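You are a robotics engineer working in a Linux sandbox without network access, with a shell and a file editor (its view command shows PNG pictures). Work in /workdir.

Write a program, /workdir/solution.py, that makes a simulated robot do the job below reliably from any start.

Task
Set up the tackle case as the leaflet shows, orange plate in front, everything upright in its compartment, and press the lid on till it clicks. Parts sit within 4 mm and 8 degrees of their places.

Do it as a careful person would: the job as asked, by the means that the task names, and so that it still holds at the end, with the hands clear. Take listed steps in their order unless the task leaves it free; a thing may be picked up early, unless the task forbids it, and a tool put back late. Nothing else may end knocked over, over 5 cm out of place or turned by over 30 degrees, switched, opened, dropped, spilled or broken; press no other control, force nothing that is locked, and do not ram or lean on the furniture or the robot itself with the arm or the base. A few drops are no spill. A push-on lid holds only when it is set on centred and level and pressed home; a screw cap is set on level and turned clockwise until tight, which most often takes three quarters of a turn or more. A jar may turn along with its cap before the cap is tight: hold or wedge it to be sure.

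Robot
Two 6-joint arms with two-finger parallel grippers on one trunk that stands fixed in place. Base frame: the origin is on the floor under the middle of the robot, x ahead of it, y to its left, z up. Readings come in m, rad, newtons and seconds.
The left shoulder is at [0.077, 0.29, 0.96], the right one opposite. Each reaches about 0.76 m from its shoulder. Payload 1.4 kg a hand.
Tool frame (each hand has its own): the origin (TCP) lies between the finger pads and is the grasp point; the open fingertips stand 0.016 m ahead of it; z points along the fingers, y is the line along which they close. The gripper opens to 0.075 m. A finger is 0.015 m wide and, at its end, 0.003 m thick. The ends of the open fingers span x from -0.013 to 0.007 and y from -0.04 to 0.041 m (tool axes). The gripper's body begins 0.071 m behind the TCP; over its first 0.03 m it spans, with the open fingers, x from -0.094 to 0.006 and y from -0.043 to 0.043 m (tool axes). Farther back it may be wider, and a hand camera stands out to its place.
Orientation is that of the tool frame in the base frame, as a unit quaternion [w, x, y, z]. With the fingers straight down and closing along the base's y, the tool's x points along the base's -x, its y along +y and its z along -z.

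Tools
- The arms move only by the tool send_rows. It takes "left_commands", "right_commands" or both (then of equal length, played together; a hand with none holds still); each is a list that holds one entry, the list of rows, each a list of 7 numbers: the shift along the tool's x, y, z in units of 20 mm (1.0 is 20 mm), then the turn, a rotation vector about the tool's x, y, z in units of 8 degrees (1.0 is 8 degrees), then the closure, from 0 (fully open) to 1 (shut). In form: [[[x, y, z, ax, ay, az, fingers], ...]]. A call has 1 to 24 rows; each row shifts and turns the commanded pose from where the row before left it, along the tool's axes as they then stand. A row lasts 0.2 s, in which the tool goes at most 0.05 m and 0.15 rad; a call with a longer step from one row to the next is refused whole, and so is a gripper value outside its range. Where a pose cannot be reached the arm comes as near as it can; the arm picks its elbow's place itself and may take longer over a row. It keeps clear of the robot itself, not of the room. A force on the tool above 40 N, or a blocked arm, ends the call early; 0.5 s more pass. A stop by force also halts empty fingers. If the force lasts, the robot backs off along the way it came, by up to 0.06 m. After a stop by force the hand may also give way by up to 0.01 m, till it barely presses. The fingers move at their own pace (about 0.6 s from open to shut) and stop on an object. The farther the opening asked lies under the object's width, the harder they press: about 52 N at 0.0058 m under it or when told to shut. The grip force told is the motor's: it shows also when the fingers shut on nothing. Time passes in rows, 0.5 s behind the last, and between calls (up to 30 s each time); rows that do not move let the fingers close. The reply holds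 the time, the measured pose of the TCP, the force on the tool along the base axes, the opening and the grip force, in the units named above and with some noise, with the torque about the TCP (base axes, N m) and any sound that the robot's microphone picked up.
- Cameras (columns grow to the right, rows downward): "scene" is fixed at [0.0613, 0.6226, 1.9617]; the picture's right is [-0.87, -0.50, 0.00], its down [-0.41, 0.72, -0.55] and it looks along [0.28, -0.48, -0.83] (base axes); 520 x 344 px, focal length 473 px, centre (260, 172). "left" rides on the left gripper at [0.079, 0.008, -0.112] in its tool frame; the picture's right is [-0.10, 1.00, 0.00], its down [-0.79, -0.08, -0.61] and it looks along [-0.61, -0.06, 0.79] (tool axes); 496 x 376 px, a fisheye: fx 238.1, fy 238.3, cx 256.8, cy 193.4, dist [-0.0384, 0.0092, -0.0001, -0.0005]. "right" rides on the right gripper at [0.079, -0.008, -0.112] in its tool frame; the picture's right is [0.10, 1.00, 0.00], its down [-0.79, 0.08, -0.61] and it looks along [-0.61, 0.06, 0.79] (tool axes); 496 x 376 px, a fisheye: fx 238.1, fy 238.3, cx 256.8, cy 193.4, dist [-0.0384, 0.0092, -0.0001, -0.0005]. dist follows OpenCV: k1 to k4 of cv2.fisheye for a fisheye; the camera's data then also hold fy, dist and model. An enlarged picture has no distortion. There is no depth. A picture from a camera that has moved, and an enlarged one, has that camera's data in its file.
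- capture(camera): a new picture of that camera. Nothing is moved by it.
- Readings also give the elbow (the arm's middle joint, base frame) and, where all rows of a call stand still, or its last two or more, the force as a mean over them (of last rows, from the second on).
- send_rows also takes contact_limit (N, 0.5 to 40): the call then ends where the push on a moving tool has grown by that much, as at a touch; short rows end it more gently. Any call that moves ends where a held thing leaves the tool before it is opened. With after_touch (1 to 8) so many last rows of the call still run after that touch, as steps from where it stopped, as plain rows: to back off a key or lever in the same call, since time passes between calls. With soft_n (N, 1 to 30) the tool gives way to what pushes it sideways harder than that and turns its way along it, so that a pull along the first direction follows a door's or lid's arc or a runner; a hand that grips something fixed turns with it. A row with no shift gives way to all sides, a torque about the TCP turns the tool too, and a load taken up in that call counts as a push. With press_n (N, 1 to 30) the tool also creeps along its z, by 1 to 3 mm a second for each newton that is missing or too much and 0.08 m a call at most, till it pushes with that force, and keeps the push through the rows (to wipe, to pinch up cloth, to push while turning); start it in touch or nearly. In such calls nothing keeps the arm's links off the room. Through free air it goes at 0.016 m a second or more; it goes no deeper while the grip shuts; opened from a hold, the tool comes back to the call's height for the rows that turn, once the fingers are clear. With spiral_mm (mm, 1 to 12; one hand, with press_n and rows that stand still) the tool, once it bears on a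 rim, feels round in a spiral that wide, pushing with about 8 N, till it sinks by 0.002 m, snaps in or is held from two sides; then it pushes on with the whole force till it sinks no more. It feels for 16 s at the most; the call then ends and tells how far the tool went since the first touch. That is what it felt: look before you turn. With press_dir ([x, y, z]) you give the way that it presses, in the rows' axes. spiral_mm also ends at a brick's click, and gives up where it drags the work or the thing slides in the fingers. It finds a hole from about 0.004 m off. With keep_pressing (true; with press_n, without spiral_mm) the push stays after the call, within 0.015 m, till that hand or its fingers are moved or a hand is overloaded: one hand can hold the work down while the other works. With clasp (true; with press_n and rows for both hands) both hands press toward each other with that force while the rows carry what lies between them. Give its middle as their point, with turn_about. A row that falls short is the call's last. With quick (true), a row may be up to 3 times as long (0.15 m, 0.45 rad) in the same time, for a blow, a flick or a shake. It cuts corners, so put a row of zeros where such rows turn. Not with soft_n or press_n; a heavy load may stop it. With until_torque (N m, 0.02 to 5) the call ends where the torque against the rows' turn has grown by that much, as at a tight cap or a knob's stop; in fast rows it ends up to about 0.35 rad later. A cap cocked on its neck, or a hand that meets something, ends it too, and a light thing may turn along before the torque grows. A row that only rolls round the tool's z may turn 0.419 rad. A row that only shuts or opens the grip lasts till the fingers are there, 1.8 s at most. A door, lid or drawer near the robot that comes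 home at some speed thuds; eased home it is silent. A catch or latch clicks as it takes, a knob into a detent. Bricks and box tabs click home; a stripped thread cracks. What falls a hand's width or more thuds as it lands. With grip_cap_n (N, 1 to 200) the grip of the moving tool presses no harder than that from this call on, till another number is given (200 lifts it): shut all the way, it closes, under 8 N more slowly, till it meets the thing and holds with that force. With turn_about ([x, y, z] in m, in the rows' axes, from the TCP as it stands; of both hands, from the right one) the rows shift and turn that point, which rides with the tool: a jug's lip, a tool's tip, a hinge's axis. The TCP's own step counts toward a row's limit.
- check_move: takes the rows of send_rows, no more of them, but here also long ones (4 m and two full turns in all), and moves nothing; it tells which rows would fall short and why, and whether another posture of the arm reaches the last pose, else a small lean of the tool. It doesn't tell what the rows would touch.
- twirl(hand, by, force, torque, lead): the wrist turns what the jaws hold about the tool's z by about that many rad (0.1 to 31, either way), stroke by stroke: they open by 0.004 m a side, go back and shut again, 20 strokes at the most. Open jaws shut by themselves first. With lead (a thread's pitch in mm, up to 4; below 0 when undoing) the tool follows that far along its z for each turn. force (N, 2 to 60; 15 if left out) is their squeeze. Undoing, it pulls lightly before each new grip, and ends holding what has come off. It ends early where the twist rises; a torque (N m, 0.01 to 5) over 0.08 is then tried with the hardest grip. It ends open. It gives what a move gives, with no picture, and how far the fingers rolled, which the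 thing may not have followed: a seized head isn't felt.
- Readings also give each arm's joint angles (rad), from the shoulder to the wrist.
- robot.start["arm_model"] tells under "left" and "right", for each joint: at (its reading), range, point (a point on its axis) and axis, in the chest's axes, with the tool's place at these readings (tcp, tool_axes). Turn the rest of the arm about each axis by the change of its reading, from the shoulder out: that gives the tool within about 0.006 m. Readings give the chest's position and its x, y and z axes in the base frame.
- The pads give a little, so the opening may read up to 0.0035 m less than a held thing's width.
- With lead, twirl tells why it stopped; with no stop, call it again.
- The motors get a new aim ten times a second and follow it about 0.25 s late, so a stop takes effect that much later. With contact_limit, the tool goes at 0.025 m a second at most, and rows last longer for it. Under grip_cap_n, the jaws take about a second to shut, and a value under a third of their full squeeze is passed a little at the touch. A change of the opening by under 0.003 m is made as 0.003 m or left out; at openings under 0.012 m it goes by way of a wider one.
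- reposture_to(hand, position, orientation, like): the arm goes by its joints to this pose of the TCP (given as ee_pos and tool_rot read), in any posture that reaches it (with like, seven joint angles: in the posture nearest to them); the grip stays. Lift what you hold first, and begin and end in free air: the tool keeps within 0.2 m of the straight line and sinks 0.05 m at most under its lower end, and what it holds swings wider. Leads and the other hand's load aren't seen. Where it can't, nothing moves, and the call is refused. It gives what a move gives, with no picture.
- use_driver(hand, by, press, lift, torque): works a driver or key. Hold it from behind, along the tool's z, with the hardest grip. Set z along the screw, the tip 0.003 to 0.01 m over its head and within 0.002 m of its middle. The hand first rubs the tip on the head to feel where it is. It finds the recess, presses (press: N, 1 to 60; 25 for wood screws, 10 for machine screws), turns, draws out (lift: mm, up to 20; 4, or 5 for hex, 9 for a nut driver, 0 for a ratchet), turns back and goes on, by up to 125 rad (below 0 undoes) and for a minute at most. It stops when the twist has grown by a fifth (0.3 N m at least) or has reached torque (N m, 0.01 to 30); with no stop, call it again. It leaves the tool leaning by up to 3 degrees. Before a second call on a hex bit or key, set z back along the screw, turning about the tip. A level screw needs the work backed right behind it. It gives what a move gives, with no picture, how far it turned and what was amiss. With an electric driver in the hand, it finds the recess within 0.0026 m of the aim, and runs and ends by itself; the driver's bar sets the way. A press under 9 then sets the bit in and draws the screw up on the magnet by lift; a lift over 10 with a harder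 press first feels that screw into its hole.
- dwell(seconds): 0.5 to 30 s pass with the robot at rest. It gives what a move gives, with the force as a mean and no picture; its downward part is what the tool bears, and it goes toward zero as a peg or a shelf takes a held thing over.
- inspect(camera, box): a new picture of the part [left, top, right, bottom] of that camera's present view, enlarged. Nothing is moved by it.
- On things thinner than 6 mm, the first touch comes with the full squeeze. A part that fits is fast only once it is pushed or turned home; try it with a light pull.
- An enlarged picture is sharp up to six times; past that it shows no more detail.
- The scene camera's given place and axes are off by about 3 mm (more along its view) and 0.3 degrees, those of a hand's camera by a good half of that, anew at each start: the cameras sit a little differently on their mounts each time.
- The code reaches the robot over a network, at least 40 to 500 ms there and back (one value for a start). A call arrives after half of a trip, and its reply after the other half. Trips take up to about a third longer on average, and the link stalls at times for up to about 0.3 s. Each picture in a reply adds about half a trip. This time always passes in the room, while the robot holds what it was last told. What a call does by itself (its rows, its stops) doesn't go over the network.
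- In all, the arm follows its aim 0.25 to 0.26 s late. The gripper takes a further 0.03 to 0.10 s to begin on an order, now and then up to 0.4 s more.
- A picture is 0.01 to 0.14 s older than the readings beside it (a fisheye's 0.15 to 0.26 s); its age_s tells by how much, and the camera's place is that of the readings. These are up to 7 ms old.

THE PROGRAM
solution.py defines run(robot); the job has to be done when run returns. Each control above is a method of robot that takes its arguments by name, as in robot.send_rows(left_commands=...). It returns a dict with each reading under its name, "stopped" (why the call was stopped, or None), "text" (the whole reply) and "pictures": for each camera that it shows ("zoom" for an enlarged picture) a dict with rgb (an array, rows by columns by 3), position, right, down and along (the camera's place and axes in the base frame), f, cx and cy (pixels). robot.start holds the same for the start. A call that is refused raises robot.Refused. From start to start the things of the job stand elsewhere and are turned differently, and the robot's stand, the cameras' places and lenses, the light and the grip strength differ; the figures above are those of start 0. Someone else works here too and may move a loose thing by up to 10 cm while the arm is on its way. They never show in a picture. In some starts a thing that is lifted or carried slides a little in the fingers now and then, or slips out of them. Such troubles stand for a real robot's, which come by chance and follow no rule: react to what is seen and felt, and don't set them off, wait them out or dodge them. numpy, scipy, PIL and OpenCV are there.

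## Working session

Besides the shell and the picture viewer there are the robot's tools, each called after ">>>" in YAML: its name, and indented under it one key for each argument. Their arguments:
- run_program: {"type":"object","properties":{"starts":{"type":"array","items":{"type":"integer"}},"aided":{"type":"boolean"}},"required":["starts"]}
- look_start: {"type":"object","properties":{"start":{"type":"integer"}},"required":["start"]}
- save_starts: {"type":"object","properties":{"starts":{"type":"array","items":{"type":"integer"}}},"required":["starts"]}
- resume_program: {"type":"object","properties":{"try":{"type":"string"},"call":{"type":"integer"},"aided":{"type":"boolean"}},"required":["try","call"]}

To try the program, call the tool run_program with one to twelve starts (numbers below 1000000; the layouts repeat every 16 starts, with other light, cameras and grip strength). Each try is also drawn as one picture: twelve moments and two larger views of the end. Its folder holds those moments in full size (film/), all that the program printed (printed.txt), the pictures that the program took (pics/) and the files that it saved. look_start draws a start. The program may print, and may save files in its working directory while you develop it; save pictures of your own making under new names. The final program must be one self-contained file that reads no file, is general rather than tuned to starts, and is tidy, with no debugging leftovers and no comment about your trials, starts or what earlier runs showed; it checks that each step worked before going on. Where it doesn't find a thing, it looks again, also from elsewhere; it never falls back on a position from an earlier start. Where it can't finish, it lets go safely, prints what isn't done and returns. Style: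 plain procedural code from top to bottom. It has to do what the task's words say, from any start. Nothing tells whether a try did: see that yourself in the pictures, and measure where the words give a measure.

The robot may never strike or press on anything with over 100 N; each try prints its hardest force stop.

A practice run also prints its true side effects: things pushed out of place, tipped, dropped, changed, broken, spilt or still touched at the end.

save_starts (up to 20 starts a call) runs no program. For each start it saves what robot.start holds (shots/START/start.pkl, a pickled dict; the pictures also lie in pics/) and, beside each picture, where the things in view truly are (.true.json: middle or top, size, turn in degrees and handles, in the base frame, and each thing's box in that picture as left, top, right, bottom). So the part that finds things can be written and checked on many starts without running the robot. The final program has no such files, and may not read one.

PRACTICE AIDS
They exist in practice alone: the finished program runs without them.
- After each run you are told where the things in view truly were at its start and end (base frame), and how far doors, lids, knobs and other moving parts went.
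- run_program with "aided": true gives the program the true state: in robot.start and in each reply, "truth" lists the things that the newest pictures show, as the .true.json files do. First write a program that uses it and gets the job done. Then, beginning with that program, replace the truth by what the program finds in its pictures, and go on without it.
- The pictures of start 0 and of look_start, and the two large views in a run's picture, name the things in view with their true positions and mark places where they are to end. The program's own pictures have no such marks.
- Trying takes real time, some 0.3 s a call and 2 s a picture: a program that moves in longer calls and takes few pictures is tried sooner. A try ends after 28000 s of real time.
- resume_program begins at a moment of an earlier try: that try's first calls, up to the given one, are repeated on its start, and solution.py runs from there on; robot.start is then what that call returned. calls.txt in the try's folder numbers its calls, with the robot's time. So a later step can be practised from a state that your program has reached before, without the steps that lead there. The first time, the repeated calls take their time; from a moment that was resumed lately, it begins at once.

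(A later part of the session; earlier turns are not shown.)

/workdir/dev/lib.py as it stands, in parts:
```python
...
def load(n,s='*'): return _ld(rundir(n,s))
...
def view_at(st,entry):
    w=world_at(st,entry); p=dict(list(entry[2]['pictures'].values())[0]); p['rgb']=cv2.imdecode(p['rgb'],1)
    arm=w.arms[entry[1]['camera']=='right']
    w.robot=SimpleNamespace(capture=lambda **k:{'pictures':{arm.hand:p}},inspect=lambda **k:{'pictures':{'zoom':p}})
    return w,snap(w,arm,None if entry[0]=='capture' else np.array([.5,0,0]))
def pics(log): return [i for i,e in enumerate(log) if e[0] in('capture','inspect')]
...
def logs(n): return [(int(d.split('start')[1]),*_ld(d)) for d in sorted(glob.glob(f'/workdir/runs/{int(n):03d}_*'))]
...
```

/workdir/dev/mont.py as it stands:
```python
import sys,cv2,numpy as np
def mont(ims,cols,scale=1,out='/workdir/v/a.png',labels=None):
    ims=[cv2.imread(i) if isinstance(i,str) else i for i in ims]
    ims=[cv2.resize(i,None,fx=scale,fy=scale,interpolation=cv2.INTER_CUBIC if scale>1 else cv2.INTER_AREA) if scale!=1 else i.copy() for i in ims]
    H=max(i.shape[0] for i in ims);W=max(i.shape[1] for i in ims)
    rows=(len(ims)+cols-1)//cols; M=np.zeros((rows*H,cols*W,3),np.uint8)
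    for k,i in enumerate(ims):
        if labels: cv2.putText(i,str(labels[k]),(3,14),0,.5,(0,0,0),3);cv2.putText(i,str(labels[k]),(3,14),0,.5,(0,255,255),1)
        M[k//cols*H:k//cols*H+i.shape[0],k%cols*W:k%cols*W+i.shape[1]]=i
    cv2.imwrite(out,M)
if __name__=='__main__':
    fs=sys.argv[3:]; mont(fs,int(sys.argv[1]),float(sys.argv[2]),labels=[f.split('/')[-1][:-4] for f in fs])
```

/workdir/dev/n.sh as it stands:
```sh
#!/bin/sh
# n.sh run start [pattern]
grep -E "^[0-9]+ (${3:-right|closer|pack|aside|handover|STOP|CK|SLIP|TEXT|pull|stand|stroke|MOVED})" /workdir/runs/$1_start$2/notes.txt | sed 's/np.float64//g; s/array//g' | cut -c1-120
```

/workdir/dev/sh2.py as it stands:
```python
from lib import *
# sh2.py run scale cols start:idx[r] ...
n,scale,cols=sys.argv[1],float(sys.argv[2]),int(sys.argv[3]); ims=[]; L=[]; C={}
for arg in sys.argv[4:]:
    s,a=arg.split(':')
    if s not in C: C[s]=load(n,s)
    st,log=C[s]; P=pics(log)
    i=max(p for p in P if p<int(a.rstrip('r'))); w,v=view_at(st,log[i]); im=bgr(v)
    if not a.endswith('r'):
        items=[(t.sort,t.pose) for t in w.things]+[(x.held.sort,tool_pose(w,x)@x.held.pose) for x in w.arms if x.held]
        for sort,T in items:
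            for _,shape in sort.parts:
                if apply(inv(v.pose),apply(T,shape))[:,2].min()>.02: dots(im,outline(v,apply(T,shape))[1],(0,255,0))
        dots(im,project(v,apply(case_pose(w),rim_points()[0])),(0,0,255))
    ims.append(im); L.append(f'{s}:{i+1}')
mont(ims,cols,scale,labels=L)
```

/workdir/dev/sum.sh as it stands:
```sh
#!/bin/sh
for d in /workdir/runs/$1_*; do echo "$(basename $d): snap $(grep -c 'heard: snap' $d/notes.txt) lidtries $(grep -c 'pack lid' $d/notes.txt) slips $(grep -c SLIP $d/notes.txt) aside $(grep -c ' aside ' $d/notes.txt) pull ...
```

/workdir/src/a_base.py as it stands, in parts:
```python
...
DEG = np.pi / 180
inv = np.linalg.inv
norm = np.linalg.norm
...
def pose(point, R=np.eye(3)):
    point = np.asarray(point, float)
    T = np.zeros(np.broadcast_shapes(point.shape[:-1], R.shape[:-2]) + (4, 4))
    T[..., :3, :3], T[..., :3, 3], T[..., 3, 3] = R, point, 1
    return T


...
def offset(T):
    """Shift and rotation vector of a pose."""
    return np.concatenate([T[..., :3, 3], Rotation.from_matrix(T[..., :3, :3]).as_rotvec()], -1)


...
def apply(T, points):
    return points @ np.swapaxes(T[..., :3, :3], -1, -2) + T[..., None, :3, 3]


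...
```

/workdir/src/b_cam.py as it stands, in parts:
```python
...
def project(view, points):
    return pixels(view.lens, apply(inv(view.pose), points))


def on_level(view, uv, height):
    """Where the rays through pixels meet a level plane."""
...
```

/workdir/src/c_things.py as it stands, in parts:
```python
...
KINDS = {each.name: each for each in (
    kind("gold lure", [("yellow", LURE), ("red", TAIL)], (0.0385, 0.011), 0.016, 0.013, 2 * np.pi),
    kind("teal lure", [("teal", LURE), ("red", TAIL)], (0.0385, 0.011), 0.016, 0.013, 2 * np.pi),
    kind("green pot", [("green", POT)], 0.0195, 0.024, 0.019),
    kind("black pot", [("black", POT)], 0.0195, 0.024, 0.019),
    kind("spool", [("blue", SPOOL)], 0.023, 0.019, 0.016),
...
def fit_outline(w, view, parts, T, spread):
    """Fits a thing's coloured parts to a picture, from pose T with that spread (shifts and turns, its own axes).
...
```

>>> resume_program:
  try: "056_start139"
  call: 441
  aided: true

```text
start 139: the program ran to its end; ended at 1371 s after 407 calls; force stops 0; side effects: none; picture: runs/057_start139/film.png
truly, at the start (base frame, m): tackle case middle [0.545, -0.062, 0.761], turned -88.0 degrees; divider middle [0.341, -0.348, 0.766], turned -77.0 degrees; divider middle [0.349, -0.383, 0.766], turned -77.0 degrees; divider middle [0.358, -0.418, 0.766], turned -77.0 degrees; divider middle [0.366, -0.453, 0.766], turned -77.0 degrees; divider middle [0.375, -0.488, 0.766], turned -77.0 degrees; divider middle [0.383, -0.523, 0.766], turned -77.0 degrees; gold jigging lure middle [0.336, -0.022, 0.748], turned -79.0 degrees; teal jigging lure middle [0.354, 0.104, 0.748], turned -1.0 degrees; green bait pot middle [0.486, -0.274, 0.752], turned 0.0 degrees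; blue line spool middle [0.384, 0.232, 0.749], turned -10.0 degrees; blue line spool middle [0.316, -0.175, 0.749], turned 78.0 degrees; black bait pot middle [0.615, 0.146, 0.752], turned 119.0 degrees; red bobber middle [0.413, -0.25, 0.757], turned -20.0 degrees; yellow bobber middle [0.414, 0.353, 0.757], turned -155.0 degrees; pink depth weight middle [0.394, -0.139, 0.755], turned -16.0 degrees
truly, at the end (base frame, m): tackle case middle [0.431, -0.01, 0.761], turned -82.0 degrees; divider middle [0.381, -0.086, 0.762], turned -82.0 degrees; divider middle [0.372, -0.018, 0.762], turned -82.0 degrees; divider middle [0.441, -0.078, 0.762], turned -82.0 degrees; divider middle [0.423, 0.058, 0.762], turned -82.0 degrees; divider middle [0.492, -0.002, 0.762], turned -82.0 degrees; divider middle [0.363, 0.05, 0.762], turned -82.0 degrees; gold jigging lure middle [0.484, 0.065, 0.752], turned -82.0 degrees; teal jigging lure middle [0.505, -0.069, 0.752], turned -82.0 degrees; green bait pot middle [0.417, 0.091, 0.756], turned 7.0 degrees; blue line spool middle [0.435, -0.041, 0.753], turned 15.0 degrees; blue line spool middle [0.428, 0.021, 0.753], turned 132.0 degrees; black bait pot middle [0.444, -0.112, 0.756], turned 141.0 degrees; red bobber middle [0.358, 0.085, 0.761], turned -12.0 degrees; yellow bobber middle [0.367, 0.016, 0.761], turned -162.0 degrees; pink depth weight middle [0.377, -0.052, 0.759], turned 22.0 degrees
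```

```bash
cd /workdir; dev/n.sh 057 139 | head -14; dev/sum.sh 057; for s in 136 138 140; do dev/n.sh 056 $s | grep -B2 -A5 SLIP; done
```

```text
0 CK 441
4 pack teal lure None
4 aside teal lure [0.426 0.151] None
4 stroke left [-0.03   0.035] 11 11
17 stroke left [-0.03   0.035] 11 11
33 closer [('teal lure', (0.96))]
33 pack teal lure None
33 aside teal lure [0.426 0.152] ('left', ([0.33 , 0.207]), (4.2))
61 pack teal lure ('right', ([0.333, 0.206]), (2.4), 25)
95 CK 536
95 pack green pot ('right', ([ 0.491, -0.275]), (1.2), 20)
126 CK 567
126 pack spool ('right', ([ 0.36 , -0.633]), (2.2), 20)
159 CK 600
057_start139: snap 1 lidtries 1 slips 0 aside 2 pull 0 packs 12 stops 0 moved 0 heard:       1 heard: snap 
834 pack lid ('right', ([ 0.617, -0.315]), (0.2), 25)
845 STOP stopped in row 6 (right hand): the held thing left the tool; the commanded pose is now the measured one
846 SLIP [ 0.612 -0.315  0.086]
852 pack lid ('right', ([ 0.606, -0.315]), (0.1), 20)
877 TEXT heard: snap
878 STOP stopped in row 1 (right hand): the force on the tool passed its limit at 40 N (the readings are from after the 
883 CK 883
768 aside lid [ 0.752 -0.395] ('right', ([ 0.45, -0.61]), (2.7))
779 STOP stopped in row 5 (right hand): the held thing left the tool; the commanded pose is now the measured one
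780 SLIP [ 0.748 -0.394  0.085]
786 pack lid None
786 aside lid [ 0.744 -0.393] ('right', ([ 0.48, -0.58]), (2.4))
821 pack lid ('right', ([ 0.481, -0.58 ]), (0.2), 15)
845 TEXT heard: snap
853 CK 853
474 aside teal lure [0.358 0.198] ('left', ([0.36 , 0.167]), (0.3))
487 STOP stopped in row 9 (left hand): the held thing left the tool; the commanded pose is now the measured one
488 SLIP [0.359 0.206 0.081]
497 closer [('teal lure', (0.95))]
497 pack teal lure None
497 aside teal lure [0.353 0.215] ('left', ([0.36 , 0.167]), (0.2))
530 closer [('teal lure', (0.98))]
530 pack teal lure ('right', ([0.359, 0.165]), (1.9), 20)
```

```bash
cd /workdir/dev; python3 sh2.py 47 0.85 3 130:484r 130:487r 130:501r 130:507r 130:510r 130:520r
```

```text
(no output)
```

View /workdir/v/a.png

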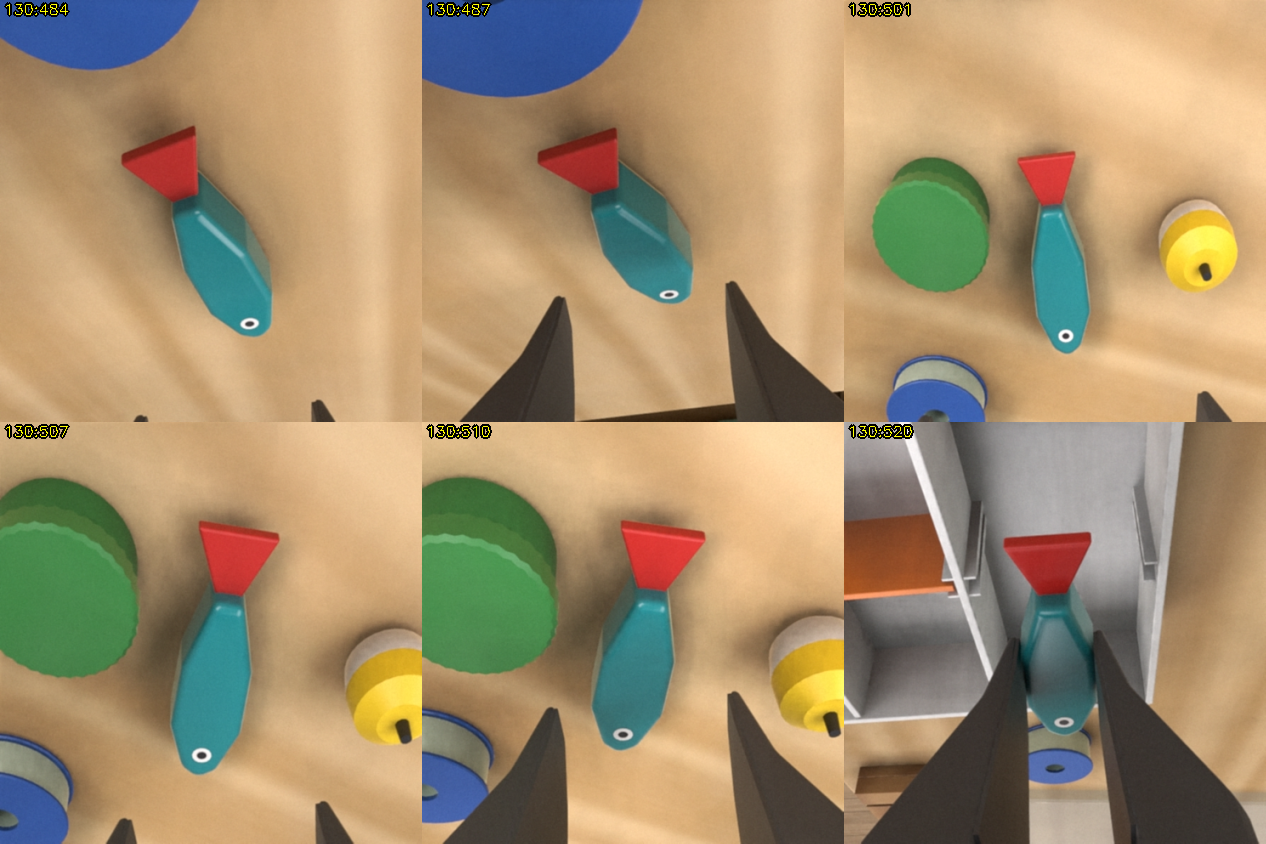

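```bash
cd /workdir/dev; cat > t.py <<'E'
from lib import *
def eye(w,v,T):
    c=project(v,apply(T,np.array([[.029,0,.015]])))[0].astype(int); r=int(v.lens['f']/norm(T[:3,3]-v.pose[:3,3])*.006)
    if (c-r<0).any() or (c+r>490).any(): return None
    sub=v.log[c[1]-r:c[1]+r,c[0]-r:c[0]+r]; dark=(sub[...,1]<4.2)&(np.abs(sub[...,0]-sub[...,1])<.4)
    lab,n=ndimage.label(dark)
    if not n: return None
    k=np.argmax(np.bincount(lab.ravel())[1:])+1; p=np.argwhere(lab==k).mean(0)[::-1]+.5+c-r
    return apply(inv(T),on_level(v,p,T[2,3]+.0155)[None])[0,:2]*1000
for n,s in ((47,130),(47,131),(47,132),(47,133),(56,136),(56,137)):
    st,log=load(n,s)
    for i in pics(log):
        if log[i][0]!='inspect': continue
        d=pickle.loads(log[i][2]['world']); Ts=[T for nm,T in d['things'] if nm=='teal lure']
        if not Ts: continue
        w,v=view_at(st,log[i]); S=KINDS['teal lure']
        if np.abs(project(v,Ts[0][None,:3,3])[0]-248).max()>120: continue
        T,ag,iv=fit_outline(w,v,S.parts,Ts[0],[.003,.003,.001,0,0,.1])
        if ag<.8: continue
        T1=fit_outline(w,v,S.parts[:1],T,[.001,.001,.0001,0,0,.03])[0]
        T2=fit_outline(w,v,S.parts,T,[.001,.001,.001,0.0,0.05,.03])[0]
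        print(s,i,eye(w,v,T1),'pitch',round(offset(inv(T)@T2)[4]*1000), 'view el',round(np.arcsin(-(T[:3,3]-v.pose[:3,3])[2]/norm(T[:3,3]-v.pose[:3,3]))/DEG),'az',round(np.arctan2(*(inv(T)@v.pose)[1::-1,3])/DEG))
E
python3 t.py
```

```text
130 483 [27.62  -0.174] pitch -5 view el 42 az 160
130 486 [27.501 -0.101] pitch -6 view el 34 az 161
130 506 [28.2    0.004] pitch 9 view el 54 az -169
130 509 [28.088  0.157] pitch 6 view el 47 az -169
131 438 [27.739 -0.261] pitch 1 view el 59 az 5
131 441 [27.962 -0.343] pitch -4 view el 54 az 4
132 438 None pitch -7 view el 47 az -140
132 441 None pitch -5 view el 38 az -139
133 83 None pitch 5 view el 60 az -3
133 86 [27.602  0.183] pitch 3 view el 53 az -4
133 419 [27.734 -0.057] pitch -3 view el 48 az 19
133 422 [27.748 -0.001] pitch 0 view el 38 az 17
136 485 None pitch 3 view el 48 az 177
136 488 [28.136 -0.822] pitch -2 view el 38 az 176
137 114 [27.628 -0.006] pitch -1 view el 50 az -3
137 117 [27.623  0.086] pitch -1 view el 41 az -4
137 483 [27.617  0.187] pitch 5 view el 60 az -5
137 486 [27.681  0.205] pitch 2 view el 53 az -5
137 511 [28.439  0.029] pitch 6 view el 47 az 177
137 514 [28.479 -0.036] pitch 4 view el 38 az 177
```

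```bash
cd /workdir/dev; cat > t.py <<'E'
from lib import *
for n in (47,56):
  for s,st,log in logs(n):
    I=[i for i,e in enumerate(log) if 'press_n' in e[1]]
    if not I: continue
    out=[]
    for i in I+[I[-1]+1,I[-1]+2]:
        n_,k,r,_=log[i]; h='left' if 'left_commands' in k else 'right'
        out.append(f"{k.get('press_n','-')}{'s' if 'spiral_mm' in k else ''}:F{r[h+'_ft_force'][2]:.0f} z{r[h+'_ee_pos'][2]*1000-800:.0f}{' SNAP' if r.get('heard') else ''}{' STOP' if r['stopped'] else ''}")
    print(s,' | '.join(out))
    if s==136: print([l for l in log[I[-1]][2]['text'].split('\n') if not l.startswith(('left_','right_','chest'))], log[I[-1]+1][2]['stopped'])
E
python3 t.py
```

```text
100 18:F13 z14 SNAP | -:F8 z6 | -:F7 z6
119 18:F13 z14 | 30:F24 z10 SNAP | -:F-0 z14 | -:F1 z7 STOP
130 18:F13 z8 SNAP | -:F-0 z10 | -:F6 z4
131 18:F15 z2 SNAP | -:F-1 z3 | -:F7 z1
132 18:F15 z15 | 30:F24 z12 | 30s:F12 z16 | 18:F14 z6 SNAP | -:F13 z3 | -:F12 z4
133 18:F15 z10 | 30:F27 z6 SNAP | -:F6 z7 STOP | -:F2 z8
135 18:F13 z11 | 30:F24 z6 SNAP | -:F0 z10 | -:F15 z3
136 18:F16 z10 | 30:F27 z7 SNAP | -:F3 z4 STOP | -:F1 z5
['time: 1427.2', "right joints allow a turn about the tool's z of: [2.967, -1.047]", 'heard: snap'] stopped in row 1 (right hand): the force on the tool passed its limit at 40 N (the readings are from after the stop); the commanded pose is now the measured one
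137 18:F15 z8 SNAP | -:F11 z6 | -:F8 z8
138 18:F13 z10 SNAP | -:F10 z6 | -:F11 z7
140 18:F17 z6 SNAP | -:F13 z4 | -:F8 z5
141 18:F14 z13 SNAP | -:F1 z14 | -:F2 z4
142 18:F14 z7 SNAP | -:F-0 z10 | -:F6 z5
143 18:F15 z9 | 30:F26 z6 SNAP | -:F4 z8 STOP | -:F-1 z12
144 18:F16 z7 | 30:F28 z4 SNAP | -:F-0 z8 STOP | -:F1 z8
145 18:F13 z9 | 30:F24 z4 SNAP | -:F24 z4 | -:F22 z6
```

```bash
cd /workdir; cat dev/mk.sh; wc src/*.py; cat dev/hooks.py; ls runs | tail -5
```

```text
#!/bin/sh
cd /workdir; cat src/[a-z]_*.py dev/hooks.py "$@" > solution.py; python3 -c "import ast;ast.parse(open('solution.py').read())"
   363   2047  15377 src/a_base.py
   322   2307  16833 src/b_cam.py
   342   2615  19761 src/c_things.py
   378   2798  20505 src/d_plan.py
   781   4164  33922 src/e_work.py
  2186  13931 106398 total


# ================= dev hooks
import pickle, time, traceback
np.set_printoptions(precision=3,suppress=True,linewidth=220)
class Tap:
    def __init__(s,robot): s.r=robot; s.start=robot.start; s.Refused=robot.Refused; s.log=[]; s.w=None; s.truth=robot.start.get('truth'); s.npic=0
    def __getattr__(s,name):
        def f(**k):
            t0=time.time(); r=getattr(s.r,name)(**k); r2=dict(r); r2['wall']=(t0,time.time())
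            if r.get('pictures'):
                s.npic+=1; r2['pictures']={c:{**p,'rgb':cv2.imencode('.png',p['rgb'])[1]} for c,p in r['pictures'].items()}
            if 'truth' in r: s.truth=r['truth']
            if r.get('stopped'): note('STOP',r['stopped'])
            for l in r.get('text','').split('\n'):
                if any(x in l for x in('sound','click','thud','hear')): note('TEXT',l)
            w=s.w
            if w is not None and r.get('pictures'): r2['world']=pickle.dumps(dict(things=[(t.sort.name,t.pose) for t in w.things],filled=[p.filled for p in w.places],held=[a.held and (a.held.sort.name,a.held.pose) for a in w.arms]))
            s.log.append((name,k,r2,None if w is None else dict(state=w.state.copy(),**({'spread':w.spread.copy()} if r.get('pictures') else {}),arms=[{k:getattr(a,k) for k in('q','aim','way','width','cast','closure')} for a in w.arms]))); return r
        return f
    def save(s): pickle.dump((s.start,s.log),open('log.pkl','wb'))
def at(p,yaw=0,lean=0,tip=0): return pose(p,attitude(yaw*DEG,lean*DEG,tip*DEG))
_begin=begin
def begin(robot):
    w=_begin(robot); robot.w=w; return w
_run=globals().get('run')
def run(robot):
    t=TAP[0]=Tap(robot)
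    try: (globals().get('exp') or _run)(t)
    except Exception: print(traceback.format_exc()[-1500:])
    finally: t.save(); open('notes.txt','w').write('\n'.join(NOTES))
def tru(robot,name): return [t for t in robot.truth if name in t['name']]
def rel(w,arm,T):
    "thing pose in case frame, mm/deg"
    o=offset(inv(case_pose(w))@T); return np.r_[o[:3]*1000,o[3:]/DEG].round(1)
def quick_cal(w,arms):
    w.state[CASE_STATE]=[.55,-.05,0]
    for a in w.arms: get_in_step(w,a); glide(w,a,at([.30,.42*a.side,.24],10*a.side,12))
    for a in arms:
        s=a.side; glide(w,a,at([.46,.08*s,.25],-25*s,17)); balance(w,a); vs=[snap(w,a)]; ok=[spot_case(w,vs[0])]
        for yaw,lean,h,dx,dy in((-50*s,22,.17,-.06,.05),(15*s,25,.16,-.08,0),(-20*s,40,.2,0,.04)):
            P=w.state[CASE_STATE]; glide(w,a,at([min(P[0]+dx,.48 if lean<30 else .56),np.clip(P[1]*s+dy,0,1)*s,h],yaw,lean)); vs.append(snap(w,a)); ok.append(track_case(w,vs[-1]))
        seat_camera(w,a,vs); print('cal',ok,w.state[CASE_STATE])
        if a is not arms[-1]: glide(w,a,at([.30,.42*s,.24],10*s,12))
def last(robot): return robot.log[-1][2]
NOTES=[]; TAP=[None]
def note(*a):
    NOTES.append(f"{len(TAP[0].log) if TAP[0] else 0} "+' '.join(np.array2string(x,precision=3 if np.abs(x).max()<1.0 else 1,suppress_small=True) if isinstance(x,np.ndarray) else f'{x:.4g}' if isinstance(x,float) else str(x) for x in a))

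import io
ALL={s.name:s for s in [*KINDS.values(),*FALLEN,CROSSWISE_DIVIDER]}
ALL.update({k.split(',')[0].replace('85','90').replace('84','90').replace('116','105'):v for k,v in list(ALL.items())})
class _P(pickle.Pickler):
    def persistent_id(s,o):
        if isinstance(o,Tap): return 'robot'
        if isinstance(o,SimpleNamespace) and ALL.get(getattr(o,'name',None)) is o: return o.name
def checkpoint(w):
    n=len(TAP[0].log)+TAP[0].__dict__.get('base',0); _P(open(f'ck{n}.pkl','wb')).dump(w); note('CK',n)
def restore(robot,path):
    u=type('U',(pickle.Unpickler,),{'persistent_load':lambda s,k: robot if k=='robot' else ALL[k]})
    w=robot.w=u(open(path,'rb')).load(); robot.base=int(path.split('ck')[-1][:-4]); robot.start0=True; return w

def true_case(truth):
    c=[t for t in truth if 'case' in t['name']]
    if not c: return None
    T=flat(*c[0]['centre'][:2],(c[0]['yaw']+90)*DEG)@pose([.0015,0,0]); P=np.array([p.pose[:2,3] for p in leaflet()[:6]])
    D=np.array([t['centre'][:2] for t in truth if t['name']=='divider' and t['centre'][2]<.764]).reshape(-1,2)
    if len(D)>2:
        L=apply(inv(T),np.c_[D,0*D[:,0]])[:,:2]; k=norm(L[:,None]-P,axis=2).argmin(1); P=P[k]
        A=np.zeros((len(D),2,3)); A[:,0,0]=A[:,1,1]=1; A[:,0,2]=-P[:,1]; A[:,1,2]=P[:,0]; A=A.reshape(-1,3)
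        x=np.linalg.solve(A.T@A+np.diag([1,1,.005]),A.T@(L-P).ravel()); T=T@flat(*x)
    return T
def true_miss(target,truth=None):
    truth=truth or TAP[0].truth; C=truth and true_case(truth)
    if C is None: return None
    G=C@target.pose; t=min((t for t in truth if target.sort.name.split()[-1] in t['name']),key=lambda t:norm(t['centre'][:2]-G[:2,3]),default=None)
    if t is None: return None
    o=offset(inv(G)@flat(*t['centre'][:2],t['yaw']*DEG)); return np.r_[o[:2]*1000,o[5]/DEG*(target.sort.symmetry>0),t['tilt']].round(1)
056_start142
056_start143
056_start144
056_start145
057_start139
```

```bash
cd /workdir; cat src/a_base.py
```

```text
"""Sets up the tackle case as the leaflet shows and presses its lid on.

Lengths are in metres. The world frame is the robot's base frame, raised so that the table top is z = 0.
The case frame has x towards the back row (the orange plate is at -x) and y to the left.
"""
from itertools import islice, product
from types import SimpleNamespace

import cv2
import numpy as np
from scipy import ndimage
from scipy.spatial.transform import Rotation

DEG = np.pi / 180
inv = np.linalg.inv
norm = np.linalg.norm


class Unfinished(Exception):
    """A step could not be done."""


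class Slipped(Exception):
    """What a hand held has left its fingers; the argument is its arm."""


# ---------------------------------------------------------------- poses

def about(axis, angle):
    """Rotation matrices about a coordinate axis."""
    angle = np.asarray(angle, float)
    R = np.zeros(angle.shape + (3, 3))
    i, j = (axis + 1) % 3, (axis + 2) % 3
    R[..., axis, axis] = 1
    R[..., i, i] = R[..., j, j] = np.cos(angle)
    R[..., j, i], R[..., i, j] = np.sin(angle), -np.sin(angle)
    return R


def pose(point, R=np.eye(3)):
    point = np.asarray(point, float)
    T = np.zeros(np.broadcast_shapes(point.shape[:-1], R.shape[:-2]) + (4, 4))
    T[..., :3, :3], T[..., :3, 3], T[..., 3, 3] = R, point, 1
    return T


def flat(x, y, yaw=0.0, z=0.0):
    """Pose of something that stands level."""
    return pose(np.stack(np.broadcast_arrays(x, y, z), -1), about(2, yaw))


def nudge(step):
    """Pose from a shift and a rotation vector."""
    step = np.array(step, float)
    return pose(step[..., :3], Rotation.from_rotvec(step[..., 3:]).as_matrix())


def offset(T):
    """Shift and rotation vector of a pose."""
    return np.concatenate([T[..., :3, 3], Rotation.from_matrix(T[..., :3, :3]).as_rotvec()], -1)


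def gap(A, B):
    """Shift and turn from B to A, in world axes."""
    turn = Rotation.from_matrix(A[..., :3, :3] @ B[:3, :3].T).as_rotvec()
    return np.concatenate([A[..., :3, 3] - B[:3, 3], turn], -1)


def apply(T, points):
    return points @ np.swapaxes(T[..., :3, :3], -1, -2) + T[..., None, :3, 3]


def raised(T, height):
    return pose([0, 0, height]) @ T


def heading(T):
    return np.arctan2(T[..., 1, 0], T[..., 0, 0])


def wrap(angle, period=2 * np.pi):
    return (angle + period / 2) % period - period / 2


def attitude(yaw, lean, tip=0.0):
    """Tool axes: the fingers point down, lean towards yaw and close across it."""
    return about(2, yaw) @ about(0, tip) @ about(1, np.pi - np.asarray(lean))


def grid(*axes):
    return np.stack(np.meshgrid(*axes, indexing="ij"), -1).reshape(-1, len(axes))


# ---------------------------------------------------------------- arms

JOINTS = [0, 1, 3, 4, 5, 6]
JOINT_ZERO = np.array([0, 0, 0, 0, np.pi / 2, 0])
JOINT_LOW = np.array([-1.6, -1.0, 0.34, -1.41, -1.35, -1.93])
JOINT_HIGH = np.array([1.6, 1.9, 2.8, 1.41, 1.35, 1.93])
FRICTION_LAG = np.array([0.0042, 0.014, 0.0075, 0.006, 0.0065, 0.006])
BIAS_LIMIT = np.array([0.009, 0.025, 0.025, 0.017, 0.009, 0.009])
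FULL_OPENING = 0.075
TABLE_GUESS = 0.74
BACKLASH = np.array([0.0027, 0.0002, 0.0009, 0.001, 0.0003, 0.0011])
TYPICAL_SAG = np.array([0.025, 0.019, 0.031])

# Why an arm is not where it is read: joint offsets, sag, the stand of its base, the seat of its camera, and
# a rest that wanders with the posture. One Kalman filter holds these for both arms, and the case's x, y, yaw.
OFFSETS, SAG, STAND, MOUNT, WANDER = slice(0, 6), slice(6, 9), slice(9, 15), slice(15, 21), slice(21, 27)
ERROR_SPREAD = 0.001 * np.array([9, 11, 9, 45, 22, 40, 8, 8, 8, 14, 3, 1, 3, 9, 0.1,
                                 1.1, 1.1, 2.8, 2.2, 2.2, 2.2, 0.6, 0.6, 0.6, 1.2, 1.2, 1.2])
CASE_STATE = slice(54, 57)


def read_pose(reply, hand):
    turn = Rotation.from_quat(np.roll(reply[hand + "_tool_rot"], -1))
    return pose(reply[hand + "_ee_pos"], turn.as_matrix())


def camera_pose(picture):
    axes = np.stack([picture["right"], picture["down"], picture["along"]], 1)
    return pose(picture["position"], Rotation.from_matrix(axes).as_matrix())


def make_arm(start, hand):
    """Link lengths and camera mount of one arm, from the robot's own description."""
    model = start["arm_model"][hand]
    side = 1 if hand == "left" else -1
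    sign = np.array([-side, 1, 1, 1, -side, -side])
    point = np.array(model["point"])[JOINTS]
    at = (np.array(model["at"])[JOINTS] - JOINT_ZERO) * sign
    axis = np.array(model["axis"][5])
    wrist = point[4] + axis * ((point[5] - point[4]) @ axis)
    bones = np.diff([point[1], point[2], point[3], wrist], axis=0)
    links = norm(bones, axis=1)
    mount = inv(read_pose(start, hand)) @ camera_pose(start["pictures"][hand])
    return SimpleNamespace(
        hand=hand, side=side, sign=sign, links=links, mount=mount,
        base=np.r_[point[0, :2], point[1, 2]] + start["chest position"], jut=norm(point[1, :2] - point[0, :2]),
        crook=at[2] - np.arccos(bones[0] @ bones[1] / links[0] / links[1]),
        tcp=np.array(model["tool_axes"]) @ (model["tcp"] - wrist), lens=start["pictures"][hand],
        errors=np.arange(27) + 27 * (side < 0), q=at, aim=at, bias=np.zeros(6),
        link=at, way=np.zeros(6), closure=0.0, width=FULL_OPENING, in_step=False, held=None, cast=0, post=None)


def link_angles(arm, q):
    return np.cumsum(q[..., 1:4], -1) - [0, arm.crook, 0]


def forward(arm, q):
    """Tool pose at joint angles q."""
    angles = link_angles(arm, q)
    out, up = arm.jut + np.sin(angles) @ arm.links, np.cos(angles) @ arm.links
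    R = about(2, q[..., 0]) @ about(1, angles[..., 2]) @ about(0, q[..., 4]) @ about(2, q[..., 5])
    wrist = arm.base + np.stack([out * np.cos(q[..., 0]), out * np.sin(q[..., 0]), up], -1)
    return pose(wrist + R @ arm.tcp, R)


def inverse(arm, T):
    """Joint angles for tool poses T; beyond reach, the elbow is straight."""
    wrist = T[..., :3, 3] - T[..., :3, :3] @ arm.tcp - arm.base
    azimuth = np.arctan2(wrist[..., 1], wrist[..., 0])
    M = about(2, -azimuth) @ T[..., :3, :3]
    pitch = np.arctan2(M[..., 0, 2], M[..., 2, 2]) % (2 * np.pi)
    upper, fore, last = arm.links
    out = np.hypot(wrist[..., 0], wrist[..., 1]) - arm.jut - last * np.sin(pitch)
    up = wrist[..., 2] - last * np.cos(pitch)
    bend = np.arccos(np.clip((out ** 2 + up ** 2 - upper ** 2 - fore ** 2) / (2 * upper * fore), -1, 1))
    shoulder = np.arctan2(out, up) - np.arctan2(fore * np.sin(bend), upper + fore * np.cos(bend))
    elbow = bend + arm.crook
    return np.stack([azimuth, shoulder, elbow, pitch - shoulder - elbow,
                     -np.arcsin(np.clip(M[..., 1, 2], -1, 1)), np.arctan2(M[..., 1, 0], M[..., 1, 1])], -1)


def joint_error(arm, q, way, errors):
    """True minus read joint angles, after moving that way."""
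    levers = np.sin(link_angles(arm, q)) * (arm.links + [0, 0, 0.056]) @ np.tri(3)
    return errors[..., OFFSETS] + ((TYPICAL_SAG + errors[..., SAG]) * levers) @ np.eye(6)[1:4] - BACKLASH * way


def stand(arm, errors):
    return pose(arm.base) @ nudge(errors[..., STAND]) @ pose(-arm.base)


def tool_pose(w, arm, state=None):
    """Where the tool truly is."""
    errors = (w.state if state is None else state)[..., arm.errors]
    return stand(arm, errors) @ forward(arm, arm.q + joint_error(arm, arm.q, arm.way, errors)) @ nudge(errors[..., WANDER])


def eye_pose(w, arm, state=None):
    """Where the hand's camera truly is."""
    errors = (w.state if state is None else state)[..., arm.errors]
    return tool_pose(w, arm, state) @ arm.mount @ nudge(errors[..., MOUNT])


def joints_for(w, arm, T, way=0):
    """Joint readings at which the tool truly is at T."""
    errors = w.state[arm.errors]
    q = inverse(arm, inv(stand(arm, errors)) @ T @ inv(nudge(errors[WANDER])))
    return q - joint_error(arm, q - errors[OFFSETS], way, errors)


def case_pose(w, state=None):
    return flat(*np.moveaxis((w.state if state is None else state)[..., CASE_STATE], -1, 0))


def loosen_case(w, shift, turn):
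    """Admits that the case may have moved by about that much."""
    w.spread[CASE_STATE, CASE_STATE] += np.diag([shift, shift, turn]) ** 2


def correct(w, misses, noise):
    """Kalman update that brings misses(state) towards zero; misses takes a stack of states."""
    state = w.state
    for _ in range(3):
        miss, H = slopes(misses, state)
        gain = w.spread @ H.T @ inv(H @ w.spread @ H.T + noise)
        state = w.state - gain @ (miss + H @ (w.state - state))
    keep = np.eye(len(state)) - gain @ H
    w.state, w.spread = state, keep @ w.spread @ keep.T + gain @ noise @ gain.T


def slopes(function, x):
    values = function(np.vstack([x, x + 1e-6 * np.eye(len(x))]))
    return values[0], (values[1:] - values[0]).T / 1e-6


def note_posture(w, arm, q, tool):
    """Takes joint readings, refined by the finer reading of the tool's pose."""
    miss, J = slopes(lambda q: gap(forward(arm, q), tool) * np.repeat([1, 0.25], 3), q)
    q = q - np.linalg.solve(J.T @ J + 0.0003 * np.eye(6), J.T @ miss)
    keep, wander = np.exp(-norm(q - arm.q) / 1.5), arm.errors[WANDER]
    w.state[wander] *= keep
    w.spread[wander] *= keep
    w.spread[:, wander] *= keep
    w.spread[wander, wander] += (1 - keep ** 2) * ERROR_SPREAD[WANDER] ** 2
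    arm.q, arm.link = q, np.clip(arm.link, q - BACKLASH, q + BACKLASH)
    arm.way = (q - arm.link) / BACKLASH


def take_readings(w, reply):
    for arm in w.arms:
        q = (np.array(reply[arm.hand + "_joint angles"])[JOINTS] - JOINT_ZERO) * arm.sign
        note_posture(w, arm, q, read_pose(reply, arm.hand))
        arm.width = reply[arm.hand + "_gripper_width"]


def begin(robot):
    arms = [make_arm(robot.start, hand) for hand in ("left", "right")]
    w = SimpleNamespace(robot=robot, arms=arms, random=np.random.default_rng(0), things=[], rack=[], tried=[], places=leaflet(),
                        restless=0, upset=False, heard="", edge=0.24, state=np.zeros(57), spread=np.diag(np.r_[ERROR_SPREAD, ERROR_SPREAD, 0.1, 0.1, 1]) ** 2)
    heights = [arm.errors[STAND][2] for arm in arms]
    w.state[heights] = -TABLE_GUESS
    w.spread[np.ix_(heights, heights)] += 0.003 ** 2
    take_readings(w, robot.start)
    return w


# ---------------------------------------------------------------- motion

def send(w, arm, aims, rest=1, **options):
    """Commands the arm through joint aims, then rests some rows. Tells whether it ran to the end."""
    rows, T = [], forward(arm, arm.aim)
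    for aim in np.clip(aims, JOINT_LOW, JOINT_HIGH):
        step = gap(forward(arm, aim), T)
        stride = np.clip(0.25 * (min(aim[2], arm.aim[2]) - arm.crook), 0.04, 0.125)
        count = int(max(norm(step[:3]) / 0.042, norm(step[3:]) / 0.125, abs(aim[2] - arm.aim[2]) / stride)) + 1
        for U in forward(arm, np.linspace(arm.aim, aim, count + 1)[1:]):
            rows.append([*(offset(inv(T) @ U) / np.repeat([0.02, 8 * DEG], 3)), arm.closure])
            T = U
        arm.aim = aim
    rows += [[0] * 6 + [arm.closure]] * rest
    for part in np.array_split(np.array(rows, float), (len(rows) + 23) // 24):
        reply = w.robot.send_rows(**{arm.hand + "_commands": [part.tolist()]}, **options)
        take_readings(w, reply)
        w.heard += reply.get("heard") or ""
        stopped = reply["stopped"] or "out of reach" in reply["text"]
        if stopped:
            for each in w.arms:
                each.aim, each.in_step = each.q, False
        if arm.held and arm.width < arm.held.sort.thinnest:
            raise Slipped(arm)
        if stopped:
            return False
    return True


def drive(w, arm, path, free, **options):
    """Runs the joints through a path, aiming past their friction. A move in free air teaches the aims' bias."""
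    aims, last, way = [], arm.q, np.zeros(6)
    for q in path:
        moves = np.abs(q - last) > 0.0005
        arm.link = np.where(moves & (way * (q - last) < 0), np.clip(arm.link, last - BACKLASH, last + BACKLASH), arm.link)
        way, last = np.where(moves, np.sign(q - last), way), np.where(moves, q, last)
        aims.append(q + arm.bias + way * FRICTION_LAG)
    done = send(w, arm, aims, **options)
    if done and free:
        arm.bias = np.clip(arm.bias + 0.22 * np.abs(way) * np.clip(path[-1] - arm.q, -0.02, 0.02), -BIAS_LIMIT, BIAS_LIMIT)
    return done


def glide(w, arm, *targets, pace=0.03, free=True, **options):
    """Moves the tool in straight lines through true poses. A load that is level at both ends stays level."""
    path, start = [], arm.q
    for T in targets:
        goal = joints_for(w, arm, T, arm.way)
        goal = np.clip(joints_for(w, arm, T, np.where(np.abs(goal - start) > 0.001, np.sign(goal - start), arm.way)),
                       JOINT_LOW, JOINT_HIGH)
        A, B = forward(arm, start), forward(arm, goal)
        length = max(norm(B[:3, 3] - A[:3, 3]), 0.3 * np.abs(goal - start).max())
        share = np.sin(np.linspace(0, np.pi / 2, int(1.4 * length / pace) + 3)[1:])[:, None]
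        poses = forward(arm, start + share * (goal - start))
        poses[:, :3, 3] = A[:3, 3] + share * (B - A)[:3, 3]
        if arm.held:
            first, up = (A @ arm.held.pose)[:3, 2], (poses @ arm.held.pose)[:, :3, 2]
            levelling = Rotation.from_rotvec(np.cross(up, first + share * (up[-1] - first)))
            poses[:, :3, :3] = levelling.as_matrix() @ poses[:, :3, :3]
        path += list(inverse(arm, poses))
        start = goal
    return drive(w, arm, path, free, **options)


def inch(w, arm, T, slack=0.0004, pace=0.006, free=True, **options):
    """A short move to a true pose. A joint that would gain less than slack stays at rest, held by its friction."""
    need = joints_for(w, arm, T, arm.way) - arm.q
    J = slopes(lambda q: gap(forward(arm, q), forward(arm, arm.q)) * np.repeat([1, 0.06], 3), arm.q)[1]
    chosen = grid(*[[0, 1]] * 6)
    steps = np.linalg.pinv(J * chosen[:, None]) @ J @ need * chosen
    step = steps[np.argmin((((steps - need) @ J.T) ** 2).sum(1) + slack ** 2 * chosen.sum(1))]
    play = BACKLASH * (np.sign(step) - arm.way) * (step != 0)
    share = np.linspace(0, 1, int(norm(J[:3] @ step) / pace) + 2)[1:, None]
    return drive(w, arm, arm.q + play + share * step, free, **options)


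def get_in_step(w, arm):
    """Rows are relative, so after a stop the command is pinned to a known pose again. Needs free air."""
    if not arm.in_step:
        arm.aim = np.clip(arm.q, JOINT_LOW + 0.05, JOINT_HIGH - 0.05)
        T = forward(arm, arm.aim)
        like = np.insert(arm.aim * arm.sign + JOINT_ZERO, 2, 0)
        turn = np.roll(Rotation.from_matrix(T[:3, :3]).as_quat(), 1)
        take_readings(w, w.robot.reposture_to(hand=arm.hand, position=T[:3, 3].tolist(),
                                              orientation=turn.tolist(), like=like.tolist()))
        arm.in_step = True


def set_opening(w, arm, width):
    """Moves the fingers to that opening, with the joints left at rest, and waits until they are there."""
    arm.closure = float(np.clip(1 - width / FULL_OPENING, 0, 1))
    for _ in range(4):
        send(w, arm, [arm.q + arm.bias if arm.in_step else arm.aim])
        if abs(arm.width - width) < 0.002:
            break


def squeeze(w, arm, force):
    """Shuts the fingers with that force and returns the opening."""
    arm.closure = 1.0
    send(w, arm, [arm.aim], rest=3, grip_cap_n=force)
    return arm.width
```

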